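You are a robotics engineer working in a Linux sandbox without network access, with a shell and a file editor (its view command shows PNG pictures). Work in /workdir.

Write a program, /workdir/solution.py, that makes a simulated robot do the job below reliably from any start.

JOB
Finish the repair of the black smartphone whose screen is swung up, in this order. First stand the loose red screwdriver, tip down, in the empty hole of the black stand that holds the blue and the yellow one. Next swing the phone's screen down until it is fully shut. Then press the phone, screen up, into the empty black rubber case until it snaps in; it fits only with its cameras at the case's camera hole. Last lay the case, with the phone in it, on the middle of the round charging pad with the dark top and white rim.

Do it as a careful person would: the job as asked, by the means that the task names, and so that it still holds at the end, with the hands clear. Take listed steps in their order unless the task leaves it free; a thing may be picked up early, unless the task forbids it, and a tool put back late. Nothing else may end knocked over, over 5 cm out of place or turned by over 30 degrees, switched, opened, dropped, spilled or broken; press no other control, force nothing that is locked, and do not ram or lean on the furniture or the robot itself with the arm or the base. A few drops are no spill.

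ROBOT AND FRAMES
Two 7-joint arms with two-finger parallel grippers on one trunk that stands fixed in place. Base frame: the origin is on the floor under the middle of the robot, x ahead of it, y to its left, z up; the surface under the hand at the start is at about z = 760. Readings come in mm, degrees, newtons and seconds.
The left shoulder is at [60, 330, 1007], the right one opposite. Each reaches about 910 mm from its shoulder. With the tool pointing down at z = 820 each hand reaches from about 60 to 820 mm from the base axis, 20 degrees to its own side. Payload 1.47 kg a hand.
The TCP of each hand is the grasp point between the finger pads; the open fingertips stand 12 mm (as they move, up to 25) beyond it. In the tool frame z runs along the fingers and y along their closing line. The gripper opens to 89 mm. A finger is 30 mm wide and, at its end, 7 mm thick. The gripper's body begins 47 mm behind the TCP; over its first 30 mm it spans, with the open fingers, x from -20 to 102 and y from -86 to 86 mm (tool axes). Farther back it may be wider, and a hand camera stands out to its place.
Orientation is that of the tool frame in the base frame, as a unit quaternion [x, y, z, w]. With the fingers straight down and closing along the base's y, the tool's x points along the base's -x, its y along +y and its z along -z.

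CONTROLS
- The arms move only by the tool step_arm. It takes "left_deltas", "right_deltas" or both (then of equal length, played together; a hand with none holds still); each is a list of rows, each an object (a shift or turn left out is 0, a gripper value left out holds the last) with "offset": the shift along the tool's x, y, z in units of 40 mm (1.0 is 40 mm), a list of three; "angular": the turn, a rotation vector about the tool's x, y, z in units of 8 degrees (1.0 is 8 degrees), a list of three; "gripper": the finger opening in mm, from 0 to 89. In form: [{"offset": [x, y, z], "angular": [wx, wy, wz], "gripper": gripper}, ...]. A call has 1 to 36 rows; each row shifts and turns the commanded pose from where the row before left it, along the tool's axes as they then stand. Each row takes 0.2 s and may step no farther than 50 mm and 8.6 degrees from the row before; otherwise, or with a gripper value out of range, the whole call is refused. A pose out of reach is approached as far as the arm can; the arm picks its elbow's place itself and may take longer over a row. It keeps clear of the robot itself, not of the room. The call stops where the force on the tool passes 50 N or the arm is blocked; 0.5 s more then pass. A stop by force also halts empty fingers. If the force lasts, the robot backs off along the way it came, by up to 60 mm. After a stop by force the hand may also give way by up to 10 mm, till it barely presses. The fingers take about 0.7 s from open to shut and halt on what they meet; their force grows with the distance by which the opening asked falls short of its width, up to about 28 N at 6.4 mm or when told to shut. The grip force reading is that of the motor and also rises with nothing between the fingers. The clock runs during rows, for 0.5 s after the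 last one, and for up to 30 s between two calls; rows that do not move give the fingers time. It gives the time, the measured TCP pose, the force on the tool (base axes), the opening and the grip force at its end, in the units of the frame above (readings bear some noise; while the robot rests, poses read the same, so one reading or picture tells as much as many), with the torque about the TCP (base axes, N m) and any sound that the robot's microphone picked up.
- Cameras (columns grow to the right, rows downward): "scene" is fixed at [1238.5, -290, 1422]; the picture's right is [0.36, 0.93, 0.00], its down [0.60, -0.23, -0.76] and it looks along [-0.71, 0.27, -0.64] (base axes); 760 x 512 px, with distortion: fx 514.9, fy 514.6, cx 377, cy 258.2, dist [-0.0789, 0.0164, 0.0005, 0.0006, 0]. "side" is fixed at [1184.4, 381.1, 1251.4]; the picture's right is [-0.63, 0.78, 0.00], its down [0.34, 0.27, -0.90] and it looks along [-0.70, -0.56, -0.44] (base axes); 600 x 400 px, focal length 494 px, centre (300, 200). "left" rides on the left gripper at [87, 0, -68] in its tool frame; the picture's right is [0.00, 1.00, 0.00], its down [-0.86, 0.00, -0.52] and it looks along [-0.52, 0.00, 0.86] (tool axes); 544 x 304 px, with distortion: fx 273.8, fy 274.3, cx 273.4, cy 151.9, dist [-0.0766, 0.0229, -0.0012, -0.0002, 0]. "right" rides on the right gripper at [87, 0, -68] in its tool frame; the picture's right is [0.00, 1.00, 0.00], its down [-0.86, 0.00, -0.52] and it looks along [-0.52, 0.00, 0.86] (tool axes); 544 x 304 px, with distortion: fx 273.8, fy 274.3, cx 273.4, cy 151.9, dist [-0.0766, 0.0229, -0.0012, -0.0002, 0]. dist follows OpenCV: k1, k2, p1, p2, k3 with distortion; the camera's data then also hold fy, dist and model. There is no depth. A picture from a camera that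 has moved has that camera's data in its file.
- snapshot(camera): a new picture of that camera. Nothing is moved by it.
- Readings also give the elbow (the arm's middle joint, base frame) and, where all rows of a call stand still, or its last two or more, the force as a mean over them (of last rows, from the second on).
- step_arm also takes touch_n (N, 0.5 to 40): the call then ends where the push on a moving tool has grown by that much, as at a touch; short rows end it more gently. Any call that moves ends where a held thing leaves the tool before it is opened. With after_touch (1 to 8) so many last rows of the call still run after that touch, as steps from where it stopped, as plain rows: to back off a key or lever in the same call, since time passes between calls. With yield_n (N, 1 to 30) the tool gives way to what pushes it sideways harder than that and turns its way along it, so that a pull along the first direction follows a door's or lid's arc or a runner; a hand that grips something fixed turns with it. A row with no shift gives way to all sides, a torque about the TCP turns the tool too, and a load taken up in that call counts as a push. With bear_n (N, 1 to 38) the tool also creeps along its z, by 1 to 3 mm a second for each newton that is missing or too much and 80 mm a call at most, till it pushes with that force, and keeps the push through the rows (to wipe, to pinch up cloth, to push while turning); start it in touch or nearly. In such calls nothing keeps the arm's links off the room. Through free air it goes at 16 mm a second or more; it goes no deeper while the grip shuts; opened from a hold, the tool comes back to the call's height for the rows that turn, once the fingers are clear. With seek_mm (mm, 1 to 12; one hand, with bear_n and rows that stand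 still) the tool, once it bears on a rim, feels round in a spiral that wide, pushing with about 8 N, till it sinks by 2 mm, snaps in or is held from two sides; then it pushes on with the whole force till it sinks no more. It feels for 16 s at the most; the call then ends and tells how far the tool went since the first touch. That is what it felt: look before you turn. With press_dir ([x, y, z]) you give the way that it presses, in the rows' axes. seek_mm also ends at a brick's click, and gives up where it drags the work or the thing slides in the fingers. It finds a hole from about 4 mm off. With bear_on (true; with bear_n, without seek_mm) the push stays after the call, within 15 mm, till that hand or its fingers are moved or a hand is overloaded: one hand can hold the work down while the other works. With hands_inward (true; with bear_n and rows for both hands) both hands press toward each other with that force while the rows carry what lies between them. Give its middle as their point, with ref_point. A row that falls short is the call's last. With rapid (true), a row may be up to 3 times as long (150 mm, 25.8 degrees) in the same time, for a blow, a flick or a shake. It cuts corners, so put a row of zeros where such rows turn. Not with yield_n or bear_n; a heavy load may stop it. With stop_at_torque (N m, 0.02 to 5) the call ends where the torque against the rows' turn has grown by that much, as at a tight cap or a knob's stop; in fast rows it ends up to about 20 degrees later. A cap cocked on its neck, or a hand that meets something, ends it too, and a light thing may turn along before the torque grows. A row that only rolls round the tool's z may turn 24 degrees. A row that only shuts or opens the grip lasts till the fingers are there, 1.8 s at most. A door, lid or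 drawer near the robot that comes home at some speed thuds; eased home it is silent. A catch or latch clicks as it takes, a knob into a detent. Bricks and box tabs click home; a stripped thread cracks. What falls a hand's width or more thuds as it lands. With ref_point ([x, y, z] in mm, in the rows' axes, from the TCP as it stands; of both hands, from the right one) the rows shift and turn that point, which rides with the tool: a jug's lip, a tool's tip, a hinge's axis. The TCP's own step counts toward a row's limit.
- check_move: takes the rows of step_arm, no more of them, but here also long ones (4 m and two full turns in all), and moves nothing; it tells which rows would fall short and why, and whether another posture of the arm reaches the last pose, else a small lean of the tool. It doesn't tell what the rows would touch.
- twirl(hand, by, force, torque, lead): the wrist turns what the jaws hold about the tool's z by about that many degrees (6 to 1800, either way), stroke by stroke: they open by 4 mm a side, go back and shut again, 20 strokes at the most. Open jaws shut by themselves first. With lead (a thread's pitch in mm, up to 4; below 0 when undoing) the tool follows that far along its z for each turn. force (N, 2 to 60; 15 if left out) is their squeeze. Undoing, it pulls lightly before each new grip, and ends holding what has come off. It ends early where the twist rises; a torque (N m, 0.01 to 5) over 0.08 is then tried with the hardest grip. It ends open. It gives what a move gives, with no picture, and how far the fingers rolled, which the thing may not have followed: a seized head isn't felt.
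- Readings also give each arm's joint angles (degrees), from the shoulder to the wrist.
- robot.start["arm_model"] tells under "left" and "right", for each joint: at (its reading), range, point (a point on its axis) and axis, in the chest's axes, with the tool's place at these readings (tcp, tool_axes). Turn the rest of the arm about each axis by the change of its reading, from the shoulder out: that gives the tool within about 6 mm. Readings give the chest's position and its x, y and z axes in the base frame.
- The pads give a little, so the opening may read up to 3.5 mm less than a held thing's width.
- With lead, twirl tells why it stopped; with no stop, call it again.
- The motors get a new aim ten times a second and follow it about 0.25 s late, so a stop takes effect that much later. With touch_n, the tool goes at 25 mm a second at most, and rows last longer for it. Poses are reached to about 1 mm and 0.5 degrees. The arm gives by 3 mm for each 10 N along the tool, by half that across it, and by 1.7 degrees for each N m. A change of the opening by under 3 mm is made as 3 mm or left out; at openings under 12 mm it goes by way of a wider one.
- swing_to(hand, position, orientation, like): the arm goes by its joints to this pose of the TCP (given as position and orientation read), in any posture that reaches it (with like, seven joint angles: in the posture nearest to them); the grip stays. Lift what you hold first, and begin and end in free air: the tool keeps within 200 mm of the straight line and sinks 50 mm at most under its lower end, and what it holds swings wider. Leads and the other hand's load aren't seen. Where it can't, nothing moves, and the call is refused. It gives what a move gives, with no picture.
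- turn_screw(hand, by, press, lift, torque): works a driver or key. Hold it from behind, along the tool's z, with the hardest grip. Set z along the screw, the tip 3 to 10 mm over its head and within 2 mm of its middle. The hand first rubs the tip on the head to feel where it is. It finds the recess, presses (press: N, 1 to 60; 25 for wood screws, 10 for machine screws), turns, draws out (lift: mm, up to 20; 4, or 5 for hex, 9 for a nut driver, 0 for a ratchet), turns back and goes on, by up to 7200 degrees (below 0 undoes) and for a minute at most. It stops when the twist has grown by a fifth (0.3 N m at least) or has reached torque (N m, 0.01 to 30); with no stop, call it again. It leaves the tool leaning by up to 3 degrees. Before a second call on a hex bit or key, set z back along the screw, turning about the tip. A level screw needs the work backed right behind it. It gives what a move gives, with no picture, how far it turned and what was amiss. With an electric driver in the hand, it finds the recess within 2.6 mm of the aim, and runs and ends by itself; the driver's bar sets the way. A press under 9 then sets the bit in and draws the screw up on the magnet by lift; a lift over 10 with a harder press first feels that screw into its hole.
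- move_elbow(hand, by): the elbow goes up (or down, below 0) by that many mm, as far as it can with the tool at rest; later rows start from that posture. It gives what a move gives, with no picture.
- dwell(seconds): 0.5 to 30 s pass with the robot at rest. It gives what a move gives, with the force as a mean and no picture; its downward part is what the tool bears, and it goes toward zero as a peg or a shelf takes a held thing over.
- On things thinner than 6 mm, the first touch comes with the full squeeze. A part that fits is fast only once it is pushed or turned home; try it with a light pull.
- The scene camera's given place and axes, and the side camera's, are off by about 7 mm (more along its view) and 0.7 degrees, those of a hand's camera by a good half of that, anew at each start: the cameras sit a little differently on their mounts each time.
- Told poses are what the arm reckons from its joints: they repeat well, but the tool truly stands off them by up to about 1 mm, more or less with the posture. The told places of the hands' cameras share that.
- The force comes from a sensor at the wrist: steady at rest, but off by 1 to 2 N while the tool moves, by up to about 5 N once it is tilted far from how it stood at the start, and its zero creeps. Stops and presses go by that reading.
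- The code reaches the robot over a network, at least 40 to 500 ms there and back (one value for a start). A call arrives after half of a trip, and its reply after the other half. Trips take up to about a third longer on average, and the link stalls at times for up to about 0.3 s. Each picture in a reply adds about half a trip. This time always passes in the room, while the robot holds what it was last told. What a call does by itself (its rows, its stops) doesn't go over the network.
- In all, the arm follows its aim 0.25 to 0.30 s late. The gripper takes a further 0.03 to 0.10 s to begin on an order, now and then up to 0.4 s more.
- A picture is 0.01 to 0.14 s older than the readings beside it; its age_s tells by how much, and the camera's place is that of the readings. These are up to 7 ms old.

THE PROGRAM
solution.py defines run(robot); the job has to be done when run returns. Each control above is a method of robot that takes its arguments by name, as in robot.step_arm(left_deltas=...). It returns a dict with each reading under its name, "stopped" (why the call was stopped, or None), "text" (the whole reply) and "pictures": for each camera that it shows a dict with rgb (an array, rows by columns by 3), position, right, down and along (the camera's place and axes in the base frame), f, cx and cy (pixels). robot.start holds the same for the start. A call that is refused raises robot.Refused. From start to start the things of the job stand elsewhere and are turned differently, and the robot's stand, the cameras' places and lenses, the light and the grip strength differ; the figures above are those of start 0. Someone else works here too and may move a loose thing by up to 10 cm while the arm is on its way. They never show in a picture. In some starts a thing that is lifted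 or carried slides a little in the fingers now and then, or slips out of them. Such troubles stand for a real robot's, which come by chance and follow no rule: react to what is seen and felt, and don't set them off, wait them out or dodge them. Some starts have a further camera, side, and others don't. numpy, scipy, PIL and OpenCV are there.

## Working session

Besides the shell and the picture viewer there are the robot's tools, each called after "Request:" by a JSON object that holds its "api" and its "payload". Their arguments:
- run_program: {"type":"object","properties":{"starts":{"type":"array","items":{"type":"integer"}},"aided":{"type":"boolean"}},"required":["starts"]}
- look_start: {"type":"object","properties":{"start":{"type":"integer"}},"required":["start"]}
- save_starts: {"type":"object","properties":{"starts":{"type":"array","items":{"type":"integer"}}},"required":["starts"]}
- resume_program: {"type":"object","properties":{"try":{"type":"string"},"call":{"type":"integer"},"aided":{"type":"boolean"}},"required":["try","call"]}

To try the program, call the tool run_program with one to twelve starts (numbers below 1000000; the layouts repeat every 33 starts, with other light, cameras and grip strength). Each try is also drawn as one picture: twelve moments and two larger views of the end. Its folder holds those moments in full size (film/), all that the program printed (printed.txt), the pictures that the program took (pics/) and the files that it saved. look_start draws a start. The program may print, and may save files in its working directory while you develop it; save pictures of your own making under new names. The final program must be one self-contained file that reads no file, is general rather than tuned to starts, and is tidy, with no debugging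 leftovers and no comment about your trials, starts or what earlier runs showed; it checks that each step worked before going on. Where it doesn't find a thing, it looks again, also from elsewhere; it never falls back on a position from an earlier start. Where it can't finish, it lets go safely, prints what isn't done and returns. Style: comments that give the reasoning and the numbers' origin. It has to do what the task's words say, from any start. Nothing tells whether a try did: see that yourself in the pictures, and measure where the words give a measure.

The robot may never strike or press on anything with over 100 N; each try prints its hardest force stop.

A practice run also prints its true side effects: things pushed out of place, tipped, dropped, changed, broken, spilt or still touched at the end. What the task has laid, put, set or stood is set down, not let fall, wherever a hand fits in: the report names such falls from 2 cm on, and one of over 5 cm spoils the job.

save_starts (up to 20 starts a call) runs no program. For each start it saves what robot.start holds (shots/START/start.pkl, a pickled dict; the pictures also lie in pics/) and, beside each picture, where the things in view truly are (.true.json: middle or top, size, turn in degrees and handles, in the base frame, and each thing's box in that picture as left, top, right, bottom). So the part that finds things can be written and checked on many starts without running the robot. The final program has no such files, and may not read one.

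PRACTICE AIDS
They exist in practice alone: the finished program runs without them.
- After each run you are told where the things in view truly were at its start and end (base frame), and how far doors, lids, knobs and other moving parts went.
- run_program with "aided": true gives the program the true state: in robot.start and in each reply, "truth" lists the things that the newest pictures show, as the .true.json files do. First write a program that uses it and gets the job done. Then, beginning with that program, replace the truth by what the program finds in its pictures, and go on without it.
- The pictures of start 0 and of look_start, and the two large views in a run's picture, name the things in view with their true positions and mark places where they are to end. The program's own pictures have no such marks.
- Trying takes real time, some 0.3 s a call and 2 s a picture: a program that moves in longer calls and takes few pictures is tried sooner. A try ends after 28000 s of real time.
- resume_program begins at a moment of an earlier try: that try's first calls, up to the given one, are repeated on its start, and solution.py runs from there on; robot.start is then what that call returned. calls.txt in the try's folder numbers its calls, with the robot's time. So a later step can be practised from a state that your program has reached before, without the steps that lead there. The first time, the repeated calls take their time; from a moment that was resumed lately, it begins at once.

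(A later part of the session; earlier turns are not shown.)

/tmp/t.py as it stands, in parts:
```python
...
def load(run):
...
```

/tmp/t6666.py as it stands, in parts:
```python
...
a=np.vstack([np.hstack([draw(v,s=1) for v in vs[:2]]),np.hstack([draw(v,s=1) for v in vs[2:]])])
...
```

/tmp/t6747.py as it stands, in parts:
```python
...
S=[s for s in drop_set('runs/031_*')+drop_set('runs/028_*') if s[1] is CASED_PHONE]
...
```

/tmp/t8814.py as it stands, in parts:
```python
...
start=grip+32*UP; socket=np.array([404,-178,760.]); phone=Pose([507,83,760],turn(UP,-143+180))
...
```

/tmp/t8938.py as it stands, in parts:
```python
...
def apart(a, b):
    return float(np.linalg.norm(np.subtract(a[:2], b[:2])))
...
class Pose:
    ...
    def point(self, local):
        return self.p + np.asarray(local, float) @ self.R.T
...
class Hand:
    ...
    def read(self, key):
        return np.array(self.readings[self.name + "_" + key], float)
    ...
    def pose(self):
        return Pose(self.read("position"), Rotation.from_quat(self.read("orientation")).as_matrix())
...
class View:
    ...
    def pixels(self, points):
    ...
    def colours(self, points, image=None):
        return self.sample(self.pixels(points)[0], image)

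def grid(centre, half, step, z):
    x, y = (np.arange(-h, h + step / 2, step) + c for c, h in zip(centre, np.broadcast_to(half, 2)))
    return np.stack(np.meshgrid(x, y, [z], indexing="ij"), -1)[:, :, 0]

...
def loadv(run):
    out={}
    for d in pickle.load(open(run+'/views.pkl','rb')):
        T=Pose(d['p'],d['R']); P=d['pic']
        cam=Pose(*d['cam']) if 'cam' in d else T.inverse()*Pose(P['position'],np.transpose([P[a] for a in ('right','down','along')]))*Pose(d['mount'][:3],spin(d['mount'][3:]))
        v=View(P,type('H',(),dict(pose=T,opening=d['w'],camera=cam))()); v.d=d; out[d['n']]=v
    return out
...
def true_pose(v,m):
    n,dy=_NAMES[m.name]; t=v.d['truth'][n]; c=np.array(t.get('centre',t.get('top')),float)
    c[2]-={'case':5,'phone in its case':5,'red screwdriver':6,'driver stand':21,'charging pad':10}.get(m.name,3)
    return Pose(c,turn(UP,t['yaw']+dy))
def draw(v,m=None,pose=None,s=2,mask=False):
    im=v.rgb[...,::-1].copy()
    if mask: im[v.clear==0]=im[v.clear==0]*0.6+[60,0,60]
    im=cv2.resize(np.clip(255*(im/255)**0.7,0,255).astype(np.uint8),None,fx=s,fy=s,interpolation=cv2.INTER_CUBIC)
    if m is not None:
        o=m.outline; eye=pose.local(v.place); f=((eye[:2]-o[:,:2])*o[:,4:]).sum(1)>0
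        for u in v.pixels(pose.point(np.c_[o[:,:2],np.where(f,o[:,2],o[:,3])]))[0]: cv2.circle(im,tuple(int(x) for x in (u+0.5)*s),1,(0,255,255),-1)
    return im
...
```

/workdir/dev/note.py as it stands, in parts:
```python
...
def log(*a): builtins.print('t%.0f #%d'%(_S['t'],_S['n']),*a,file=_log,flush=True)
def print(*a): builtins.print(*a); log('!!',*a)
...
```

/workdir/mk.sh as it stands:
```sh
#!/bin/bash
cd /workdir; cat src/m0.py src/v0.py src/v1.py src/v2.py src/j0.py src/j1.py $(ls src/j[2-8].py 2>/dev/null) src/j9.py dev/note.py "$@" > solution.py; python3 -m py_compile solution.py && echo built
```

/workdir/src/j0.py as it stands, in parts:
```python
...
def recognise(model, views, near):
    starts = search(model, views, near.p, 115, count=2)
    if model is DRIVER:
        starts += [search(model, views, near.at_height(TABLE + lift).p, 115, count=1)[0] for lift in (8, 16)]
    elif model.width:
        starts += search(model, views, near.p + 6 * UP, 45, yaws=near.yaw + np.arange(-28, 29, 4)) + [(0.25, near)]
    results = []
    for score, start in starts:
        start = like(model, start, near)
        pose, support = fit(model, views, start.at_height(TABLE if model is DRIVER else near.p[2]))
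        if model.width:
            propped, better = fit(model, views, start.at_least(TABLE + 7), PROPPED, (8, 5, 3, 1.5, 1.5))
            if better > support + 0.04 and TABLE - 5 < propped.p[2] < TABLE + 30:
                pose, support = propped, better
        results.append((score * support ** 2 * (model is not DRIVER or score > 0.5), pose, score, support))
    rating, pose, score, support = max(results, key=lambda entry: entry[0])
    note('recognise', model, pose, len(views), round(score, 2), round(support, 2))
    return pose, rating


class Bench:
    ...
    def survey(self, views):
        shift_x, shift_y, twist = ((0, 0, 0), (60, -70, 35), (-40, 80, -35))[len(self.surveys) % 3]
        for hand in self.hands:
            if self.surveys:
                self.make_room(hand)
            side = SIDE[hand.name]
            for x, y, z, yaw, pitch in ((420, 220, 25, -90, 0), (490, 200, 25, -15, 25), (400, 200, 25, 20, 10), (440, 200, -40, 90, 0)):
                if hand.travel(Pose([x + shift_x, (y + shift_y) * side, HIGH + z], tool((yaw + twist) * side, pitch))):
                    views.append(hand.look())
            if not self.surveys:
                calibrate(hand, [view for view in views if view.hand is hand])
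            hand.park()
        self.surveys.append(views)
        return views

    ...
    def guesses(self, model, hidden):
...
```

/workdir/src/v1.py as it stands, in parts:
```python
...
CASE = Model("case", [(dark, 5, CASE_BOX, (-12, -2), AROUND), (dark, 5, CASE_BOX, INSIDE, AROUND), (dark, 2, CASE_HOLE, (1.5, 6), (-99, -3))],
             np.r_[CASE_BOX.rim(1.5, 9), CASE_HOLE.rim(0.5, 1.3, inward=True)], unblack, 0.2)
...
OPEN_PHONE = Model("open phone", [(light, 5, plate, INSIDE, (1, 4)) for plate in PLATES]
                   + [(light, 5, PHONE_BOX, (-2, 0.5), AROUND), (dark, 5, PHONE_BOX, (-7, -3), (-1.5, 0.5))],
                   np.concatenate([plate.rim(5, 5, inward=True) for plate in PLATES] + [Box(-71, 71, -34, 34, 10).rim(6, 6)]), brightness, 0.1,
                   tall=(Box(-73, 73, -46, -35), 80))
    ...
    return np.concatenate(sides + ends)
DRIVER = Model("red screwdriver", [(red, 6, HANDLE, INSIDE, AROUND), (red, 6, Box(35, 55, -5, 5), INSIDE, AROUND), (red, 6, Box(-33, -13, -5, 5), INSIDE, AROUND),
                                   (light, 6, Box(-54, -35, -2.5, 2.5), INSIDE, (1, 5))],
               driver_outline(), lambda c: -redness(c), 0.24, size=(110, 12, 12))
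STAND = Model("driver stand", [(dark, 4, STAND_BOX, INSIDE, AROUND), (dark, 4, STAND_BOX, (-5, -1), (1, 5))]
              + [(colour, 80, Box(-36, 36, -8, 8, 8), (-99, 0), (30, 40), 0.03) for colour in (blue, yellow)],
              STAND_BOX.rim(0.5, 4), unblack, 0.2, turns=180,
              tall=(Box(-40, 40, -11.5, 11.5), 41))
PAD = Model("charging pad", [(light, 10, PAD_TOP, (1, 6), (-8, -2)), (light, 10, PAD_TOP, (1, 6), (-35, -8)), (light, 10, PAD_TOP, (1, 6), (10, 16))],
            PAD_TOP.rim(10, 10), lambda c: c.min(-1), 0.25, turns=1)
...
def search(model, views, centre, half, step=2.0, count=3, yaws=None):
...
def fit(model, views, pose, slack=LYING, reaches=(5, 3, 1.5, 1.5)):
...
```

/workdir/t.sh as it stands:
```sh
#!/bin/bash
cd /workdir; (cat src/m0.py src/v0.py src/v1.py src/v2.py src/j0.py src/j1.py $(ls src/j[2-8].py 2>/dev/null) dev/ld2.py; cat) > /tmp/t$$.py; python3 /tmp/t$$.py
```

```bash
cd /workdir; for r in 21 23 28 17; do echo == $r; sed -n '/carry/,$p' runs/037_start$r/log.txt | grep -v -E "sockets|recognise driver|posture|refused|close_in|peck|inserted" | sed -E 's/  +/ /g; s/\[ /[/g; s/ \]/]/g; s/red screwdriver //g; s/Trying to stand the in its hole//' | cut -c1-130 | head -22; done; grep DROP runs/037*/log.txt | cut -c1-90
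```

```text
== 21
t106 #43 carry 6 159.92 False [0, 0, 0, 0, 0, 0, 0, 0, 0]
t108 #44 DROP 393.1832918463865 [263.1 288.6 16.1]
t111 #46 !! : the slipped out of the fingers.
t134 #59 recognise [690.8 108.3 760.] yaw 126.3 ERR [-1.2 2.3 -5.] -179.7 tilt 90/0 2 0.75 0.93
t134 #59 choose left 4.27
t160 #66 !! : the fingers shut to 0 mm, not on the red screwdriver.
t186 #78 recognise [700.1 108.5 760.] yaw 122.5 ERR [1.1 -1.5 -5.] -178.5 tilt 90/0 2 0.74 0.93
t186 #78 choose left 5.28
t224 #94 recognise [588.7 190.4 758.2] yaw 135.0 ERR [-0.3 0.3 -1.8] 178.0 tilt 90/1 2 0.74 0.97
t224 #94 choose left 4.64
t238 #96 short left_deltas left hand would fall short: row 8 (row 8: the arm would meet the other arm; short by 53.0 mm and 0.0 de
t238 #96 choose left 4.97
t248 #107 carry 6 89.89 False [0, 0, 0, 0, 0, 0, 0, 0, 0]
t259 #110 watch [407. -184.3 871.7] yaw 85.6 ERR [-0. -1.3 -3.4] -84.4 tilt 0/89 0.83 [-3.4 0.4 -1.1]
t286 #125 end, real 481 s
== 23
t112 #42 carry 6 90.0 False [0, 0, 0, 0, 0, 0, 0, 0, 0]
t115 #43 DROP 389.03698400609693 [261. 287.8 16.3]
t117 #45 !! : the slipped out of the fingers.
t144 #58 recognise [730.1 140.5 760.] yaw 125.2 ERR [0.1 -0.5 -5.] -179.8 tilt 90/0 2 0.76 0.9
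t144 #58 choose left 7.26
t170 #64 STOP stopped in row 1 (left hand): the held thing left the tool; the commanded pose is now the measured o
t172 #65 !! : the fingers shut to 0 mm, not on the red screwdriver.
t201 #77 recognise [735.2 143. 760.] yaw 122.5 ERR [0.2 -1. -5.] 179.5 tilt 90/0 2 0.75 0.9
t201 #77 choose left 7.78
t242 #93 recognise [624.6 223.2 760.] yaw 135.3 ERR [0.6 -0.8 -0.] -179.7 tilt 90/-0 2 0.76 0.93
t242 #93 choose left 4.19
t266 #104 carry 6 160.1 False [0, 0, 0, 0, 0, 0, -1, 0, 0]
t279 #108 watch [446.2 -144. 875.2] yaw -176.0 ERR [0.6 0.1 -1.8] 33.0 tilt 1/89 1.0 [0.3 0.7 -0.9]
t310 #123 end, real 489 s
== 28
t212 #94 carry 6 224.95 False [0, 0, 0, 0, 0, 0, 0, 0, 0]
t220 #95 DROP 81.682685805625 [3.9 77.9 147.9]
t221 #96 heard thud, thud
t222 #97 !! : the slipped out of the fingers.
t242 #110 recognise [480.9 252.6 760.] yaw 127.0 ERR [1.9 -2.4 -5.] 88.0 tilt 83/0 2 0.69 0.95
t242 #110 choose left 2.68
t287 #126 recognise [280.3 549.6 760.] yaw -179.6 ERR [-0.7 0.6 -0.] 178.4 tilt 90/-0 2 0.74 0.93
t287 #126 choose left 5.01
t299 #128 short left_deltas left hand would fall short: row 4, 5 (row 4: joint 2, 4 at its end (1 is at the shoulder); short by 15
t299 #129 short left_deltas left hand would fall short: row 5, 6, 7, 8, 9 (row 5: joint 2, 4 at its end (1 is at the shoulder); sh
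t299 #129 choose left 6.43
t311 #139 STOP stopped in row 4 (left hand): the held thing left the tool; the commanded pose is now the measured o
t311 #139 !! : the slipped out of the fingers.
t333 #150 recognise [279.5 549. 760.] yaw -179.2 ERR [0.5 -0. -0.] 177.8 tilt 90/-0 2 0.76 0.97
t333 #150 choose left 6.5
t347 #152 short left_deltas left hand would fall short: row 4 (row 4: joint 2, 4 at its end (1 is at the shoulder); short by 7.0 m
t347 #152 choose left 7.17
t359 #163 carry 6 204.98 False [0, 0, 0, 0, 0, 0, 0, 0, 0]
t360 #164 STOP stopped in row 5 (left hand): the held thing left the tool; the commanded pose is now the measured o
t360 #164 !! : the slipped out of the fingers.
t383 #175 recognise [338.8 563.8 760.] yaw -179.9 ERR [-0.2 -0.2 -1.] -172.9 tilt 91/0 2 0.63 0.97
t400 #179 recognise [338.3 563.7 760.] yaw -180.0 ERR [-0.7 -0.3 -1.] -173.0 tilt 91/-0 2 0.6 0.94
== 17
t240 #92 carry 6 224.83 False [0, 0, 0, 0, 0, 0, 0, 0, 0]
t246 #93 DROP 146.20287038657176 [3.5 143.3 140.7]
t247 #94 heard thud
t248 #95 !! : the slipped out of the fingers.
t268 #105 recognise [488.6 356.3 760.] yaw 173.6 ERR [-0.4 0.3 -5.] -4.4 tilt 82/0 2 0.5 0.96
t284 #109 recognise [488.3 355.9 760.] yaw 174.1 ERR [-0.7 -0.1 -5.] -3.9 tilt 82/0 2 0.52 0.99
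t301 #113 recognise [487.2 356.4 761.1] yaw 174.1 ERR [-1.4 0.2 -4.] -3.9 tilt 82/4 2 0.53 0.98
t301 #113 choose left 2.18
t347 #129 recognise [289.8 601.3 760.] yaw 179.7 ERR [0.8 0.3 -0.] -0.3 tilt 90/-0 2 0.77 0.94
t347 #129 choose left 4.07
t373 #140 carry 6 224.29 False [0, 0, 0, 0, 0, 0, 0, 0, 0]
t384 #143 watch [414. 213. 869.7] yaw -135.0 ERR [-1.3 -1.1 -3.9] 154.0 tilt 1/85 1.0 [-3.9 0. -3.4]
t417 #160 end, real 601 s
runs/037_start13/log.txt:t125 #43 DROP red screwdriver 185.45041482390158 [134.3 125.8  17
runs/037_start17/log.txt:t246 #93 DROP red screwdriver 146.20287038657176 [  3.5 143.3 140
runs/037_start21/log.txt:t108 #44 DROP red screwdriver 393.1832918463865 [263.1 288.6  16.
runs/037_start23/log.txt:t115 #43 DROP red screwdriver 389.03698400609693 [261.  287.8  16
runs/037_start28/log.txt:t220 #95 DROP red screwdriver 81.682685805625 [  3.9  77.9 147.9]
runs/037_start31/log.txt:t115 #44 DROP red screwdriver 355.9362100685502 [252.2 250.1  16.
```

```bash
cd /workdir && sed -i 's/model is not DRIVER or score > 0.5)/model is not DRIVER or score > 0.45)/' src/j0.py && sed -n '1,/carry/p' runs/037_start17/log.txt | grep -v -E "posture" | sed -E 's/  +/ /g; s/\[ /[/g; s/ \]/]/g' | cut -c1-150 | head -50
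```

```text
t32 #18 guess driver stand [440. 210. 760.] yaw 0.0 ERR [0. 0. -18.] 0.0 tilt 0/0 0.78 0.73
t32 #18 guess driver stand [412.5 405. 760.] yaw 0.0 ERR [-27.5 195. -18.] 0.0 tilt 0/0 0.18 0.13
t32 #18 guess driver stand [597.5 522.5 760.] yaw 156.0 ERR [157.5 312.5 -18.] -24.0 tilt 0/0 0.1 0.03
t46 #22 recognise driver stand [440.1 209.8 760.] yaw -0.2 ERR [0.1 -0.2 -18.] -0.2 tilt 0/0 2 0.75 0.74
t46 #22 sockets driver stand [440.1 209.8 760.] yaw -0.2 ERR [0.1 -0.2 -18.] -0.2 tilt 0/0 [[0.0, 0.01, 0.02], [0.0, 0.93, 0.31], [0.0, 0.0, 0.64]]
t46 #22 guess open phone [435. 655. 760.] yaw -4.0 ERR [135. 189. 0.] -86.0 tilt 0/0 0.14 0.06
t46 #22 guess open phone [592.5 697.5 760.] yaw -148.0 ERR [292.5 231.5 0.] 130.0 tilt 0/0 0.13 0.06
t46 #22 guess open phone [290. 465. 760.] yaw -80.0 ERR [-10. -1. 0.] -162.0 tilt 0/0 0.12 0.04
t68 #26 recognise open phone [590.8 701.5 760.] yaw -150.0 ERR [290.8 235.5 -0.] 128.0 tilt 0/-0 2 0.15 0.27
t79 #30 recognise open phone [415.6 694.4 760.] yaw -84.6 ERR [115.6 228.4 0.] -166.6 tilt 0/-0 2 0.18 0.27
t116 #48 guess open phone [407.5 342.5 760.] yaw 84.0 ERR [107.5 -123.5 0.] 2.0 tilt 0/0 0.12 0.05
t116 #48 guess open phone [442.5 -350. 760.] yaw -176.0 ERR [142.5 -816. 0.] 102.0 tilt 0/0 0.12 0.02
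t116 #48 guess open phone [555. 325. 760.] yaw -24.0 ERR [255. -141. 0.] -106.0 tilt 0/0 0.12 0.04
t136 #52 recognise open phone [417.4 457.7 760.] yaw 97.3 ERR [117.4 -8.3 -0.] 15.3 tilt 0/-0 2 0.13 0.35
t168 #70 guess open phone [432.5 662.5 760.] yaw -88.0 ERR [132.5 196.5 0.] -170.0 tilt 0/0 0.15 0.05
t168 #70 guess open phone [300. 460. 760.] yaw -96.0 ERR [0. -6. 0.] -178.0 tilt 0/0 0.15 0.08
t168 #70 guess open phone [590. 700. 760.] yaw -144.0 ERR [290. 234. 0.] 134.0 tilt 0/0 0.14 0.05
t188 #74 recognise open phone [299.8 466.6 760.] yaw 82.0 ERR [-0.2 0.6 -0.] -0.0 tilt 0/0 2 0.45 0.58
t188 #74 guess red screwdriver [257.5 597.5 760.] yaw 180.0 ERR [-2.5 -2.5 0.] 0.0 tilt 90/0 0.68 0.55
t188 #74 guess red screwdriver [407.5 357.5 760.] yaw -124.0 ERR [147.5 -242.5 0.] 56.0 tilt 90/0 0.38 0.2
t188 #74 guess red screwdriver [470. 450. 760.] yaw -40.0 ERR [210. -150. 0.] 140.0 tilt 90/0 0.14 0.06
t213 #78 recognise red screwdriver [260.8 600.2 760.] yaw 179.7 ERR [0.8 0.2 -0.] -0.3 tilt 90/-0 2 0.76 0.94
t213 #78 choose left 4.13
t226 #80 short left_deltas left hand would fall short: row 5, 6 (row 5: joint 2, 4 at its end (1 is at the shoulder); short by 128.0 mm a
t226 #81 short left_deltas left hand would fall short: row 5, 6, 7, 8, 9 (row 5: joint 2, 4 at its end (1 is at the shoulder); short by 5
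t226 #81 choose left 4.5
t232 #86 close_in red screwdriver [261.4 599.6 760.] yaw 179.6 ERR [1.4 -0.4 0.] -0.4 tilt 90/0 0.93
t233 #88 close_in red screwdriver [261.1 599.7 760.] yaw 179.7 ERR [1.1 -0.3 0.] -0.3 tilt 90/0 0.93
t240 #92 carry 6 224.83 False [0, 0, 0, 0, 0, 0, 0, 0, 0]
```

```bash
cd /workdir && python3 - <<'EOF'
import json,glob,collections,re,numpy as np
L=collections.defaultdict(list)
for s in range(33):
    T={}
    for f in glob.glob(f'/workdir/shots/{s}/**/*.true.json',recursive=True):
        for t in json.load(open(f))['things']: T[t['name']]=t
    t=T['black driver stand']; L[(round(t['centre'][0]/10)*10,round(t['centre'][1]/10)*10,t['yaw'])].append(s)
for k,v in L.items(): print(k,v)
R=collections.defaultdict(list)
for f in sorted(glob.glob('runs/0[23]*/log.txt')):
    s=int(re.search(r'start(\d+)',f)[1]); G=[l for l in open(f) if 'guess open phone' in l][:3]
    if G:
        v=[(np.hypot(*np.array(re.search(r'ERR \[(.*?)\]',l)[1].split(),float)[:2])<9 if 'ERR' in l else None,float(l.split()[-1])) for l in G]
        R[s].append((max([r for ok,r in v if ok],default=0),max([r for ok,r in v if not ok],default=0)))
for k,v in L.items(): print(k,{s:R[s][-1] for s in v if R[s]})
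EOF
```

```text
Traceback (most recent call last):
  File "<stdin>", line 7, in <module>
KeyError: 'black driver stand'
```

```bash
cd /workdir && python3 - <<'EOF'
import json,glob,collections,re,numpy as np
L=collections.defaultdict(list)
for s in range(33):
    T={}
    for f in glob.glob(f'/workdir/shots/{s}/**/*.true.json',recursive=True):
        for t in json.load(open(f))['things']: T[t['name']]=t
    t=T['red precision screwdriver']; L[(round(t['centre'][0]/10)*10,round(t['centre'][1]/10)*10,t['yaw'])].append(s)
R=collections.defaultdict(list)
for f in sorted(glob.glob('runs/0[23]*/log.txt')):
    s=int(re.search(r'start(\d+)',f)[1]); G=[l for l in open(f) if 'guess open phone' in l][:3]
    if G:
        v=[(np.hypot(*np.array(re.search(r'ERR \[(.*?)\]',l)[1].split(),float)[:2])<9 if 'ERR' in l else None,float(l.split()[-1])) for l in G]
        R[s].append((max([r for ok,r in v if ok],default=0),max([r for ok,r in v if not ok],default=0)))
for k,v in L.items(): print(k,v,{s:R[s][-1] for s in v if R[s]})
EOF
```

```text
(640, 200, -135.0) [0, 2, 6, 20] {0: (0.3, 0.06), 2: (0.27, 0.04), 6: (0, 0.29), 20: (0.28, 0.06)}
(540, 170, -135.0) [1, 19] {1: (0.23, 0.05), 19: (0.3, 0.06)}
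(310, 550, -90.0) [3] {3: (0, 0.08)}
(570, 200, -135.0) [4, 5, 16, 21, 30, 31] {4: (0, 0.37), 5: (0.36, 0.05), 16: (0.31, 0.05), 21: (0, 0.28), 30: (0, 0.34), 31: (0, 0.34)}
(610, 170, -135.0) [7] {7: (0.33, 0.06)}
(610, 240, -135.0) [8, 9, 10, 11, 12, 13, 14, 22, 23, 24, 25, 26, 27, 29, 32] {8: (0.35, 0.06), 9: (0.34, 0.07), 10: (0.32, 0.05), 11: (0, 0.32), 12: (0.25, 0.06), 13: (0.28, 0.07), 14: (0.32, 0.08), 22: (0.32, 0.06), 23: (0.29, 0.04), 24: (0.35, 0.08), 25: (0.24, 0.07), 26: (0.32, 0.07), 27: (0.32, 0.08), 29: (0.29, 0.06), 32: (0.34, 0.11)}
(310, 350, -90.0) [15] {15: (0.24, 0.08)}
(260, 600, -90.0) [17, 18] {17: (0, 0.06), 18: (0.11, 0.07)}
(260, 550, -90.0) [28] {28: (0, 0.06)}
```

```bash
cd /workdir && python3 - <<'EOF'
def sub(f,a,b):
    s=open(f).read(); assert s.count(a)==1,(f,a,s.count(a)); open(f,'w').write(s.replace(a,b))
sub('src/j0.py','((420, 220, 25, -90, 0), (490','((310, 330, 0, -130, -10), (420, 220, 25, -90, 0), (490')
EOF
cat > dev/x_survey.py <<'EOF'
def _run(robot):
    bench=Bench(robot)
    for m in (STAND,DRIVER,OPEN_PHONE,CASE,PAD):
        g=next(bench.guesses(m,None),None)
EOF
./mk.sh dev/x_survey.py
```

```text
built
```

Request:
{"api": "run_program", "payload": {"starts": [3,15,17,28,1], "aided": true}}

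```text
start 3: the program ran to its end; ended at 35 s after 22 calls; force stops 0; side effects: none; picture: runs/038_start3/film.png
truly, at the start (base frame, mm): red precision screwdriver middle [310.0, 550.0, 766.0], turned -90.0 degrees; front driver stand hole top [462.0, 160.0, 764.0], turned -90.0 degrees; phone screen middle [388.0, 411.0, 804.0], turned to 95.0 degrees (shut 0.0, open 115.0); black phone case middle [350.0, 205.0, 765.0], turned -83.0 degrees; charging pad top [627.0, 225.0, 770.0], turned 177.0 degrees; blue precision screwdriver middle [492.0, 162.0, 819.0], turned -90.0 degrees; yellow precision screwdriver middle [520.0, 162.0, 819.0], turned -90.0 degrees; black driver stand middle [490.0, 160.0, 781.0], turned -90.0 degrees; masking tape piece middle [488.0, 474.0, 777.0], turned -90.0 degrees; masking tape piece middle [488.0, 452.0, 777.0], turned -90.0 degrees; taped screen pouch middle [489.0, 460.0, 773.0], turned -89.0 degrees; black card tray middle [482.0, 613.0, 772.0], turned -19.0 degrees; navy screen pouch middle [480.0, 464.0, 766.0], turned -88.0 degrees; masking tape piece middle [501.0, 448.0, 777.0], turned -90.0 degrees; silver bubble pouch middle [464.0, 463.0, 761.0], turned -88.0 degrees; screen connector middle [370.0, 422.0, 764.0], turned to 0.0 degrees (shut 0.0, open 45.0)
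truly, at the end (base frame, mm): red precision screwdriver middle [310.0, 550.0, 766.0], turned -90.0 degrees; front driver stand hole top [462.0, 160.0, 764.0], turned -90.0 degrees; phone screen middle [388.0, 411.0, 804.0], turned to 95.0 degrees (shut 0.0, open 115.0); black phone case middle [350.0, 205.0, 765.0], turned -83.0 degrees; charging pad top [627.0, 225.0, 770.0], turned 177.0 degrees; screen connector middle [370.0, 422.0, 764.0], turned to 0.0 degrees (shut 0.0, open 45.0); black phone battery middle [342.0, 415.0, 763.0], turned -98.0 degrees; black smartphone middle [350.0, 416.0, 763.0], turned -98.0 degrees; battery connector middle [367.0, 400.0, 764.0], turned to 0.0 degrees (shut 0.0, open 45.0); masking tape piece middle [488.0, 452.0, 777.0], turned -90.0 degrees; masking tape piece middle [488.0, 474.0, 777.0], turned -90.0 degrees; taped screen pouch middle [489.0, 460.0, 773.0], turned -89.0 degrees; masking tape piece middle [501.0, 448.0, 777.0], turned -90.0 degrees; silver bubble pouch middle [464.0, 463.0, 761.0], turned -88.0 degrees; navy screen pouch middle [480.0, 464.0, 766.0], turned -88.0 degrees; black speaker module middle [458.0, 285.0, 772.0], turned -152.0 degrees
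truly, parts that move: phone screen turns from 0 (shut) to 115 (open) degrees: 95 at the start, 95 to 95 on the way, 95 at the end; screen connector turns from 0 (shut) to 45 (open) degrees: 0 at the start, 0 to 0 on the way, 0 at the end; battery connector turns from 0 (shut) to 45 (open) degrees: 0 at the start, 0 to 0 on the way, 0 at the end; case side button slides from 0 (shut) to 1 (open) mm: -0 at the start, -0 to -0 on the way, -0 at the end

start 15: the program ran to its end; ended at 40 s after 22 calls; force stops 0; side effects: none; picture: runs/038_start15/film.png
truly, at the start (base frame, mm): red precision screwdriver middle [310.0, 350.0, 766.0], turned -90.0 degrees; front driver stand hole top [462.0, -40.0, 764.0], turned -90.0 degrees; phone screen middle [388.0, 211.0, 804.0], turned to 95.0 degrees (shut 0.0, open 115.0); black phone case middle [298.0, 9.0, 765.0], turned -72.0 degrees; charging pad top [632.0, 70.0, 770.0], turned 174.0 degrees; blue precision screwdriver middle [492.0, -38.0, 819.0], turned -90.0 degrees; yellow precision screwdriver middle [520.0, -38.0, 819.0], turned -90.0 degrees; black driver stand middle [490.0, -40.0, 781.0], turned -90.0 degrees; black speaker module middle [458.0, 85.0, 772.0], turned -152.0 degrees; red phone battery middle [453.0, 84.0, 768.0], turned -94.0 degrees; opened phone middle [464.0, 83.0, 767.0], turned -94.0 degrees; grey loudspeaker middle [520.0, 50.0, 763.0], turned -90.0 degrees; black card tray middle [482.0, 413.0, 772.0], turned -19.0 degrees; flat screen pouch middle [464.0, 84.0, 762.0], turned -89.0 degrees; clear zip bag middle [540.0, 57.0, 765.0], its own corners [[469.0, 61.0, 775.0], [502.0, -4.0, 767.0], [612.0, 52.0, 761.0], [578.0, 118.0, 763.0]], 100% lying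 open; white paper slip middle [461.0, 420.0, 760.0], its own corners [[424.0, 491.0, 760.0], [413.0, 356.0, 760.0], [497.0, 349.0, 760.0], [508.0, 485.0, 760.0]], 100% lying open
truly, at the end (base frame, mm): red precision screwdriver middle [310.0, 350.0, 766.0], turned -90.0 degrees; front driver stand hole top [462.0, -40.0, 764.0], turned -90.0 degrees; phone screen middle [388.0, 211.0, 804.0], turned to 95.0 degrees (shut 0.0, open 115.0); black phone case middle [298.0, 9.0, 765.0], turned -72.0 degrees; charging pad top [632.0, 70.0, 770.0], turned 174.0 degrees; right mouse button middle [349.0, 540.0, 780.0], slid to -0.0 (shut 0.0, open 1.0); black computer mouse middle [324.0, 523.0, 777.0], turned -112.0 degrees; left mouse button middle [321.0, 551.0, 781.0], slid to -0.0 (shut 0.0, open 1.0); microscope head middle [438.0, 741.0, 972.0], slid to -0.0 (shut 0.0, open 50.0); patterned cloth scrap middle [320.0, 499.0, 760.0], its own corners [[305.0, 575.0, 760.0], [251.0, 464.0, 760.0], [334.0, 424.0, 760.0], [388.0, 535.0, 760.0]], 100% lying open; black card tray middle [482.0, 413.0, 772.0], turned -19.0 degrees; stripped phone chassis middle [479.0, 455.0, 769.0], turned -88.0 degrees; green main board middle [489.0, 462.0, 772.0], turned -110.0 degrees; white paper slip middle [461.0, 420.0, 760.0], its own corners [[424.0, 491.0, 760.0], [413.0, 356.0, 760.0], [497.0, 349.0, 760.0], [508.0, 485.0, 760.0]], 100% lying open; black back cover middle [470.0, 437.0, 763.0], turned -86.0 degrees; red tweezers arm middle [359.0, 616.0, 764.0], turned to 2.6 degrees (shut 0.0, open 3.0)
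truly, parts that move: phone screen turns from 0 (shut) to 115 (open) degrees: 95 at the start, 95 to 95 on the way, 95 at the end; battery connector turns from 0 (shut) to 45 (open) degrees: 0 at the start, 0 to 0 on the way, 0 at the end; screen connector turns from 0 (shut) to 45 (open) degrees: 0 at the start, 0 to 0 on the way, 0 at the end; right mouse button slides from 0 (shut) to 1 (open) mm: -0 at the start, -0 to -0 on the way, -0 at the end; left mouse button slides from 0 (shut) to 1 (open) mm: -0 at the start, -0 to -0 on the way, -0 at the end; microscope head slides from 0 (shut) to 50 (open) mm: -0 at the start, -0 to -0 on the way, -0 at the end; red tweezers arm turns from 0 (shut) to 3 (open) degrees: 2.6 at the start, 2.6 to 2.6 on the way, 2.6 at the end

start 17: the program ran to its end; ended at 39 s after 22 calls; force stops 0; side effects: none; picture: runs/038_start17/film.png
truly, at the start (base frame, mm): red precision screwdriver middle [260.0, 600.0, 766.0], turned -90.0 degrees; front driver stand hole top [412.0, 210.0, 764.0], turned -90.0 degrees; phone screen middle [338.0, 461.0, 804.0], turned to 95.0 degrees (shut 0.0, open 115.0); black phone case middle [274.0, 241.0, 765.0], turned -109.0 degrees; charging pad top [582.0, 321.0, 770.0], turned 177.0 degrees; square processor chip middle [25.0, 830.0, 763.0], turned -82.0 degrees; tiny power chip middle [0.0, 818.0, 763.0], turned -36.0 degrees; black memory chip middle [4.0, 852.0, 763.0], turned -59.0 degrees; blue precision screwdriver middle [442.0, 212.0, 819.0], turned -90.0 degrees; yellow oil bottle cap middle [168.0, 935.0, 828.0], turned -90.0 degrees; yellow precision screwdriver middle [470.0, 212.0, 819.0], turned -90.0 degrees; blue repaired board middle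 [10.0, 900.0, 764.0], turned -78.0 degrees; salmon soldering mat middle [-52.0, 875.0, 761.0], turned -90.0 degrees; left mouse button middle [271.0, 801.0, 781.0], slid to -0.0 (shut 0.0, open 1.0); black computer mouse middle [274.0, 773.0, 777.0], turned -112.0 degrees; small shield plate middle [174.0, 899.0, 760.0], turned -90.0 degrees
truly, at the end (base frame, mm): red precision screwdriver middle [260.0, 600.0, 766.0], turned -90.0 degrees; front driver stand hole top [412.0, 210.0, 764.0], turned -90.0 degrees; phone screen middle [338.0, 461.0, 804.0], turned to 95.0 degrees (shut 0.0, open 115.0); black phone case middle [274.0, 241.0, 765.0], turned -109.0 degrees; charging pad top [582.0, 321.0, 770.0], turned 177.0 degrees; masking tape piece middle [438.0, 502.0, 777.0], turned -90.0 degrees; black smartphone middle [300.0, 466.0, 763.0], turned -98.0 degrees; masking tape piece middle [451.0, 498.0, 777.0], turned -90.0 degrees; black phone battery middle [292.0, 465.0, 763.0], turned -98.0 degrees; masking tape piece middle [438.0, 524.0, 777.0], turned -90.0 degrees; taped screen pouch middle [439.0, 510.0, 773.0], turned -89.0 degrees; navy screen pouch middle [430.0, 514.0, 766.0], turned -88.0 degrees; silver bubble pouch middle [414.0, 513.0, 761.0], turned -88.0 degrees; black speaker module middle [408.0, 335.0, 772.0], turned -152.0 degrees; red phone battery middle [403.0, 334.0, 768.0], turned -94.0 degrees; opened phone middle [414.0, 333.0, 767.0], turned -94.0 degrees
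truly, parts that move: phone screen turns from 0 (shut) to 115 (open) degrees: 95 at the start, 95 to 95 on the way, 95 at the end; left mouse button slides from 0 (shut) to 1 (open) mm: -0 at the start, -0 to -0 on the way, -0 at the end; case side button slides from 0 (shut) to 1 (open) mm: -0 at the start, -0 to -0 on the way, -0 at the end; battery connector turns from 0 (shut) to 45 (open) degrees: 0 at the start, 0 to 0 on the way, 0 at the end; screen connector turns from 0 (shut) to 45 (open) degrees: 0 at the start, 0 to 0 on the way, 0 at the end

start 28: the program ran to its end; ended at 37 s after 22 calls; force stops 0; side effects: none; picture: runs/038_start28/film.png
truly, at the start (base frame, mm): red precision screwdriver middle [260.0, 550.0, 766.0], turned -90.0 degrees; front driver stand hole top [412.0, 160.0, 764.0], turned -90.0 degrees; phone screen middle [338.0, 411.0, 804.0], turned to 95.0 degrees (shut 0.0, open 115.0); black phone case middle [300.0, 205.0, 765.0], turned -83.0 degrees; charging pad top [581.0, 274.0, 770.0], turned 38.0 degrees; yellow precision screwdriver middle [470.0, 162.0, 819.0], turned -90.0 degrees; blue precision screwdriver middle [442.0, 162.0, 819.0], turned -90.0 degrees; masking tape piece middle [438.0, 452.0, 777.0], turned -90.0 degrees; masking tape piece middle [438.0, 474.0, 777.0], turned -90.0 degrees; masking tape piece middle [451.0, 448.0, 777.0], turned -90.0 degrees; taped screen pouch middle [439.0, 460.0, 773.0], turned -89.0 degrees; navy screen pouch middle [430.0, 464.0, 766.0], turned -88.0 degrees; silver bubble pouch middle [414.0, 463.0, 761.0], turned -88.0 degrees; screen connector middle [320.0, 422.0, 764.0], turned to 0.0 degrees (shut 0.0, open 45.0); battery connector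 middle [317.0, 400.0, 764.0], turned to 0.0 degrees (shut 0.0, open 45.0); black button flex middle [506.0, 440.0, 762.0], turned -90.0 degrees
truly, at the end (base frame, mm): red precision screwdriver middle [260.0, 550.0, 766.0], turned -90.0 degrees; front driver stand hole top [412.0, 160.0, 764.0], turned -90.0 degrees; phone screen middle [338.0, 411.0, 804.0], turned to 95.0 degrees (shut 0.0, open 115.0); black phone case middle [300.0, 205.0, 765.0], turned -83.0 degrees; charging pad top [581.0, 274.0, 770.0], turned 38.0 degrees; masking tape piece middle [438.0, 452.0, 777.0], turned -90.0 degrees; masking tape piece middle [438.0, 474.0, 777.0], turned -90.0 degrees; screen connector middle [320.0, 422.0, 764.0], turned to 0.0 degrees (shut 0.0, open 45.0); masking tape piece middle [451.0, 448.0, 777.0], turned -90.0 degrees; taped screen pouch middle [439.0, 460.0, 773.0], turned -89.0 degrees; battery connector middle [317.0, 400.0, 764.0], turned to 0.0 degrees (shut 0.0, open 45.0); black smartphone middle [300.0, 416.0, 763.0], turned -98.0 degrees; navy screen pouch middle [430.0, 464.0, 766.0], turned -88.0 degrees; black phone battery middle [292.0, 415.0, 763.0], turned -98.0 degrees; silver bubble pouch middle [414.0, 463.0, 761.0], turned -88.0 degrees; brown flex cable middle [470.0, 357.0, 762.0], turned -90.0 degrees
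truly, parts that move: phone screen turns from 0 (shut) to 115 (open) degrees: 95 at the start, 95 to 95 on the way, 95 at the end; screen connector turns from 0 (shut) to 45 (open) degrees: 0 at the start, 0 to 0 on the way, 0 at the end; battery connector turns from 0 (shut) to 45 (open) degrees: 0 at the start, 0 to 0 on the way, 0 at the end; case side button slides from 0 (shut) to 1 (open) mm: -0 at the start, -0 to -0 on the way, -0 at the end

start 1: the program ran to its end; ended at 31 s after 22 calls; force stops 0; side effects: none; picture: runs/038_start1/film.png
truly, at the start (base frame, mm): red precision screwdriver middle [537.0, 170.0, 766.0], turned -135.0 degrees; front driver stand hole top [369.0, -214.0, 764.0], turned -135.0 degrees; phone screen middle [494.0, 17.0, 804.0], turned to 95.0 degrees (shut 0.0, open 115.0); black phone case middle [288.0, -91.0, 765.0], turned 164.0 degrees; charging pad top [571.0, -250.0, 770.0], turned -116.0 degrees; blue precision screwdriver middle [392.0, -233.0, 819.0], turned -135.0 degrees; yellow precision screwdriver middle [412.0, -253.0, 819.0], turned -135.0 degrees; black driver stand middle [389.0, -233.0, 781.0], turned -135.0 degrees; black speaker module middle [454.0, -122.0, 772.0], turned 163.0 degrees; case side button middle [304.0, -136.0, 765.0], slid to -0.0 (shut 0.0, open 1.0); red phone battery middle [451.0, -119.0, 768.0], turned -139.0 degrees; opened phone middle [457.0, -127.0, 767.0], turned -139.0 degrees; flat screen pouch middle [458.0, -127.0, 762.0], turned -134.0 degrees; grey loudspeaker middle [473.0, -191.0, 763.0], turned -135.0 degrees; black phone battery middle [464.0, 52.0, 763.0], turned -143.0 degrees; clear zip bag middle [493.0, -198.0, 765.0], its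 own corners [[445.0, -146.0, 774.0], [423.0, -216.0, 767.0], [542.0, -251.0, 761.0], [563.0, -180.0, 763.0]], 100% lying open
truly, at the end (base frame, mm): red precision screwdriver middle [537.0, 170.0, 766.0], turned -135.0 degrees; front driver stand hole top [369.0, -214.0, 764.0], turned -135.0 degrees; phone screen middle [494.0, 17.0, 804.0], turned to 95.0 degrees (shut 0.0, open 115.0); black phone case middle [288.0, -91.0, 765.0], turned 164.0 degrees; charging pad top [571.0, -250.0, 770.0], turned -116.0 degrees; yellow precision screwdriver middle [412.0, -253.0, 819.0], turned -135.0 degrees; blue precision screwdriver middle [392.0, -233.0, 819.0], turned -135.0 degrees; square processor chip middle [534.0, 499.0, 763.0], turned -127.0 degrees; black memory chip middle [535.0, 529.0, 763.0], turned -104.0 degrees; wireless charging pad plug middle [566.0, -382.0, 772.0], turned -135.0 degrees; black driver stand middle [389.0, -233.0, 781.0], turned -135.0 degrees; salmon soldering mat middle [511.0, 585.0, 761.0], turned -135.0 degrees; wireless charging pad cord middle [548.0, -329.0, 770.0]; blue repaired board middle [573.0, 559.0, 764.0], turned -123.0 degrees; cut shield lid middle [594.0, 594.0, 763.0], turned -58.0 degrees; grey loudspeaker middle [473.0, -191.0, 763.0], turned -135.0 degrees
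truly, parts that move: phone screen turns from 0 (shut) to 115 (open) degrees: 95 at the start, 95 to 95 on the way, 95 at the end; case side button slides from 0 (shut) to 1 (open) mm: -0 at the start, -0 to -0 on the way, -0 at the end; screen connector turns from 0 (shut) to 45 (open) degrees: 0 at the start, 0 to 0 on the way, 0 at the end; battery connector turns from 0 (shut) to 45 (open) degrees: 0 at the start, 0 to 0 on the way, 0 at the end
```

```bash
cd /workdir && for f in runs/038*/log.txt; do echo $f; grep -v guess $f | cut -c1-120 | head -5; grep guess $f | sed -E 's/.*guess (.*) \[.*\] yaw [^ ]* ERR \[ *([^ ]*) +([^ ]*).* ([^ ]*)$/\1:\2,\3=\4/; s/driver stand/S/; s/red screwdriver/D/; s/open phone/P/; s/charging pad/Pad/' | paste -s -d' '; done
```

```text
runs/038_start1/log.txt
t31 #22 end, real 143 s
S:-1.5,0.5=0.72 S:338.5,328.=0.31 S:356.,218.=0.0 D:0.5,0.=0.73 D:-67.,-275.=0.17 D:220.5,157.5=0.24 P:1.5,0.5=0.23 P:319.,495.5=0.05 P:181.5,223.=0.03 case:182.,138.5=0.23 case:4.5,1.=0.34 case:444.5,233.5=0.2 Pad:-1.,0.=0.69 Pad:-8.5,-130.=0.05 Pad:84.,520.=0.09
runs/038_start15/log.txt
t40 #22 end, real 155 s
S:0.,0.=0.87 S:92.5,445.=0.12 S:-122.5,305.=0.07 D:0.,0.=0.75 D:147.5,-245.=0.16 D:45.,265.=0.28 P:0.,-1.=0.27 P:147.5,271.5=0.04 P:290.,234.=0.06 case:2.,-1.5=0.0 case:387.,538.5=0.22 case:54.5,206.=0.16 Pad:0.5,0.=0.52 Pad:-307.,435.=0.12 Pad:88.,-92.5=0.05
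runs/038_start17/log.txt
t39 #22 end, real 153 s
S:-2.5,0.=0.69 S:-120.,230.=0.06 S:-27.5,200.=0.1 D:0.,-2.5=0.72 D:147.5,-242.5=0.16 D:210.,-150.=0.05 P:0.,-1.=0.18 P:287.5,229.=0.05 P:137.5,206.5=0.05 case:1.,1.5=0.61 case:28.5,221.5=0.2 case:53.5,-438.5=0.07 Pad:-2.,-1.=0.49 Pad:83.,-91.=0.06 Pad:-94.5,191.5=0.07
runs/038_start28/log.txt
t37 #22 end, real 144 s
S:0.,0.=0.79 S:62.5,467.5=0.17 S:-127.5,230.=0.1 D:0.,0.=0.78 D:147.5,-242.5=0.14 D:210.,-150.=0.05 P:-2.5,1.5=0.19 P:147.5,271.5=0.07 P:290.,234.=0.05 case:0.,0.=0.64 case:2.5,207.5=0.24 case:117.5,465.=0.16 Pad:-1.,-1.5=0.57 Pad:-306.,426.=0.23 Pad:19.,401.=0.12
runs/038_start3/log.txt
t35 #22 end, real 148 s
S:-2.5,0.=0.78 S:52.5,490.=0.33 S:2.5,432.5=0.1 D:0.,0.=0.74 D:147.5,-242.5=0.13 D:242.5,-192.5=0.07 P:0.,1.5=0.23 P:235.,221.5=0.05 P:147.5,271.5=0.05 case:0.,0.=0.56 case:0.,212.5=0.2 case:117.5,465.=0.18 Pad:0.5,0.=0.64 Pad:-307.,472.5=0.14 Pad:93.,-45.=0.07
```

```bash
cd /workdir && grep "guess case" runs/038_start15/log.txt runs/038_start1/log.txt | cut -c1-150; ./t.sh <<'EOF'
ims=[]
for r in ('038_start15','038_start1'):
    V=loadv('runs/'+r); S=list(V.values()); T={}
    for v in S: T.update(v.d['truth'])
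    v=S[-1]; v.d['truth']=T; case=true_pose(v,CASE)
    near=sorted(S,key=lambda v:apart(v.place,case.p))
    for v in near: print(r,v.hand.pose.p,round(apart(v.place,case.p)),v.pixels(case.p)[0],v.colours(case.point(grid((0,0),(76,39),8,5)))[1].mean().round(2),round(fit(CASE,[v],case)[1],2))
    ims.append(np.hstack([draw(v,CASE,case,1,True) for v in near[:3]]))
cv2.imwrite('v/a.png',np.vstack(ims))
EOF
```

```text
runs/038_start15/log.txt:t40 #22 guess case [300.    7.5 760. ] yaw 108.0 ERR [ 2.  -1.5 -2. ] 0.0 tilt 0/0 0.58 0.0
runs/038_start15/log.txt:t40 #22 guess case [685.  547.5 760. ] yaw 176.0 ERR [387.  538.5  -2. ] 68.0 tilt 0/0 0.46 0.22
runs/038_start15/log.txt:t40 #22 guess case [352.5 215.  760. ] yaw 88.0 ERR [ 54.5 206.   -2. ] -20.0 tilt 0/0 0.43 0.16
runs/038_start1/log.txt:t31 #22 guess case [470.   47.5 760. ] yaw 40.0 ERR [182.  138.5  -2. ] 56.0 tilt 0/0 0.42 0.23
runs/038_start1/log.txt:t31 #22 guess case [292.5 -90.  760. ] yaw -20.0 ERR [ 4.5  1.  -2. ] -4.0 tilt 0/0 0.36 0.34
runs/038_start1/log.txt:t31 #22 guess case [732.5 142.5 760. ] yaw -128.0 ERR [444.5 233.5  -2. ] -112.0 tilt 0/0 0.35 0.2
038_start15 [ 420.6  220.  1085.6] 176 [ 387.9 -141.9] 0.0 0.0
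038_start15 [ 420.7 -219.2 1085.2] 187 [ 154.8 -163. ] 0.0 0.0
038_start15 [ 310.1  329.9 1059.9] 251 [ -66.7 -238.3] 0.0 0.0
038_start15 [ 311.  -330.  1060.8] 269 [ 653.1 -247.8] 0.0 0.0
038_start15 [ 399.7  200.2 1085.4] 275 [358.2 193.7] 0.86 0.95
038_start15 [ 400.2 -199.6 1085.7] 290 [180.6 198.6] 0.72 0.99
038_start15 [ 489.7  200.1 1084.4] 299 [416.5 236.5] 0.19 1.0
038_start15 [ 489.9 -199.3 1084.7] 310 [122.2 234.7] 0.23 0.99
038_start15 [ 439.8  200.3 1019.9] 311 [183.4 194.4] 0.94 0.98
038_start15 [ 440.7 -199.3 1019.5] 329 [363.3 204. ] 0.83 0.92
038_start1 [ 420.2 -219.5 1085.4] 140 [163.8 -47.3] 0.02 0.3
038_start1 [ 310.  -329.8 1059.8] 169 [ 450.8 -214.5] 0.0 0.0
038_start1 [ 400.  -200.2 1085. ] 227 [234.9 184.6] 1.0 0.91
038_start1 [ 440.  -199.3 1019.8] 247 [381.  150.6] 1.0 0.91
038_start1 [ 420.3  219.9 1085.3] 260 [ 430.4 -213.2] 0.0 0.0
038_start1 [ 489.8 -199.7 1085.4] 269 [177.7 255.4] 0.55 0.93
038_start1 [ 309.6  330.4 1059.8] 348 [-131.4 -254.7] 0.0 0.0
038_start1 [ 400.2  199.9 1085.2] 365 [404.  215.5] 0.37 0.97
038_start1 [ 490.3  200.  1084.7] 376 [472.  224.2] 0.74 0.96
038_start1 [ 440.4  199.6 1020.4] 407 [187.6 239.5] 0.57 0.98
```

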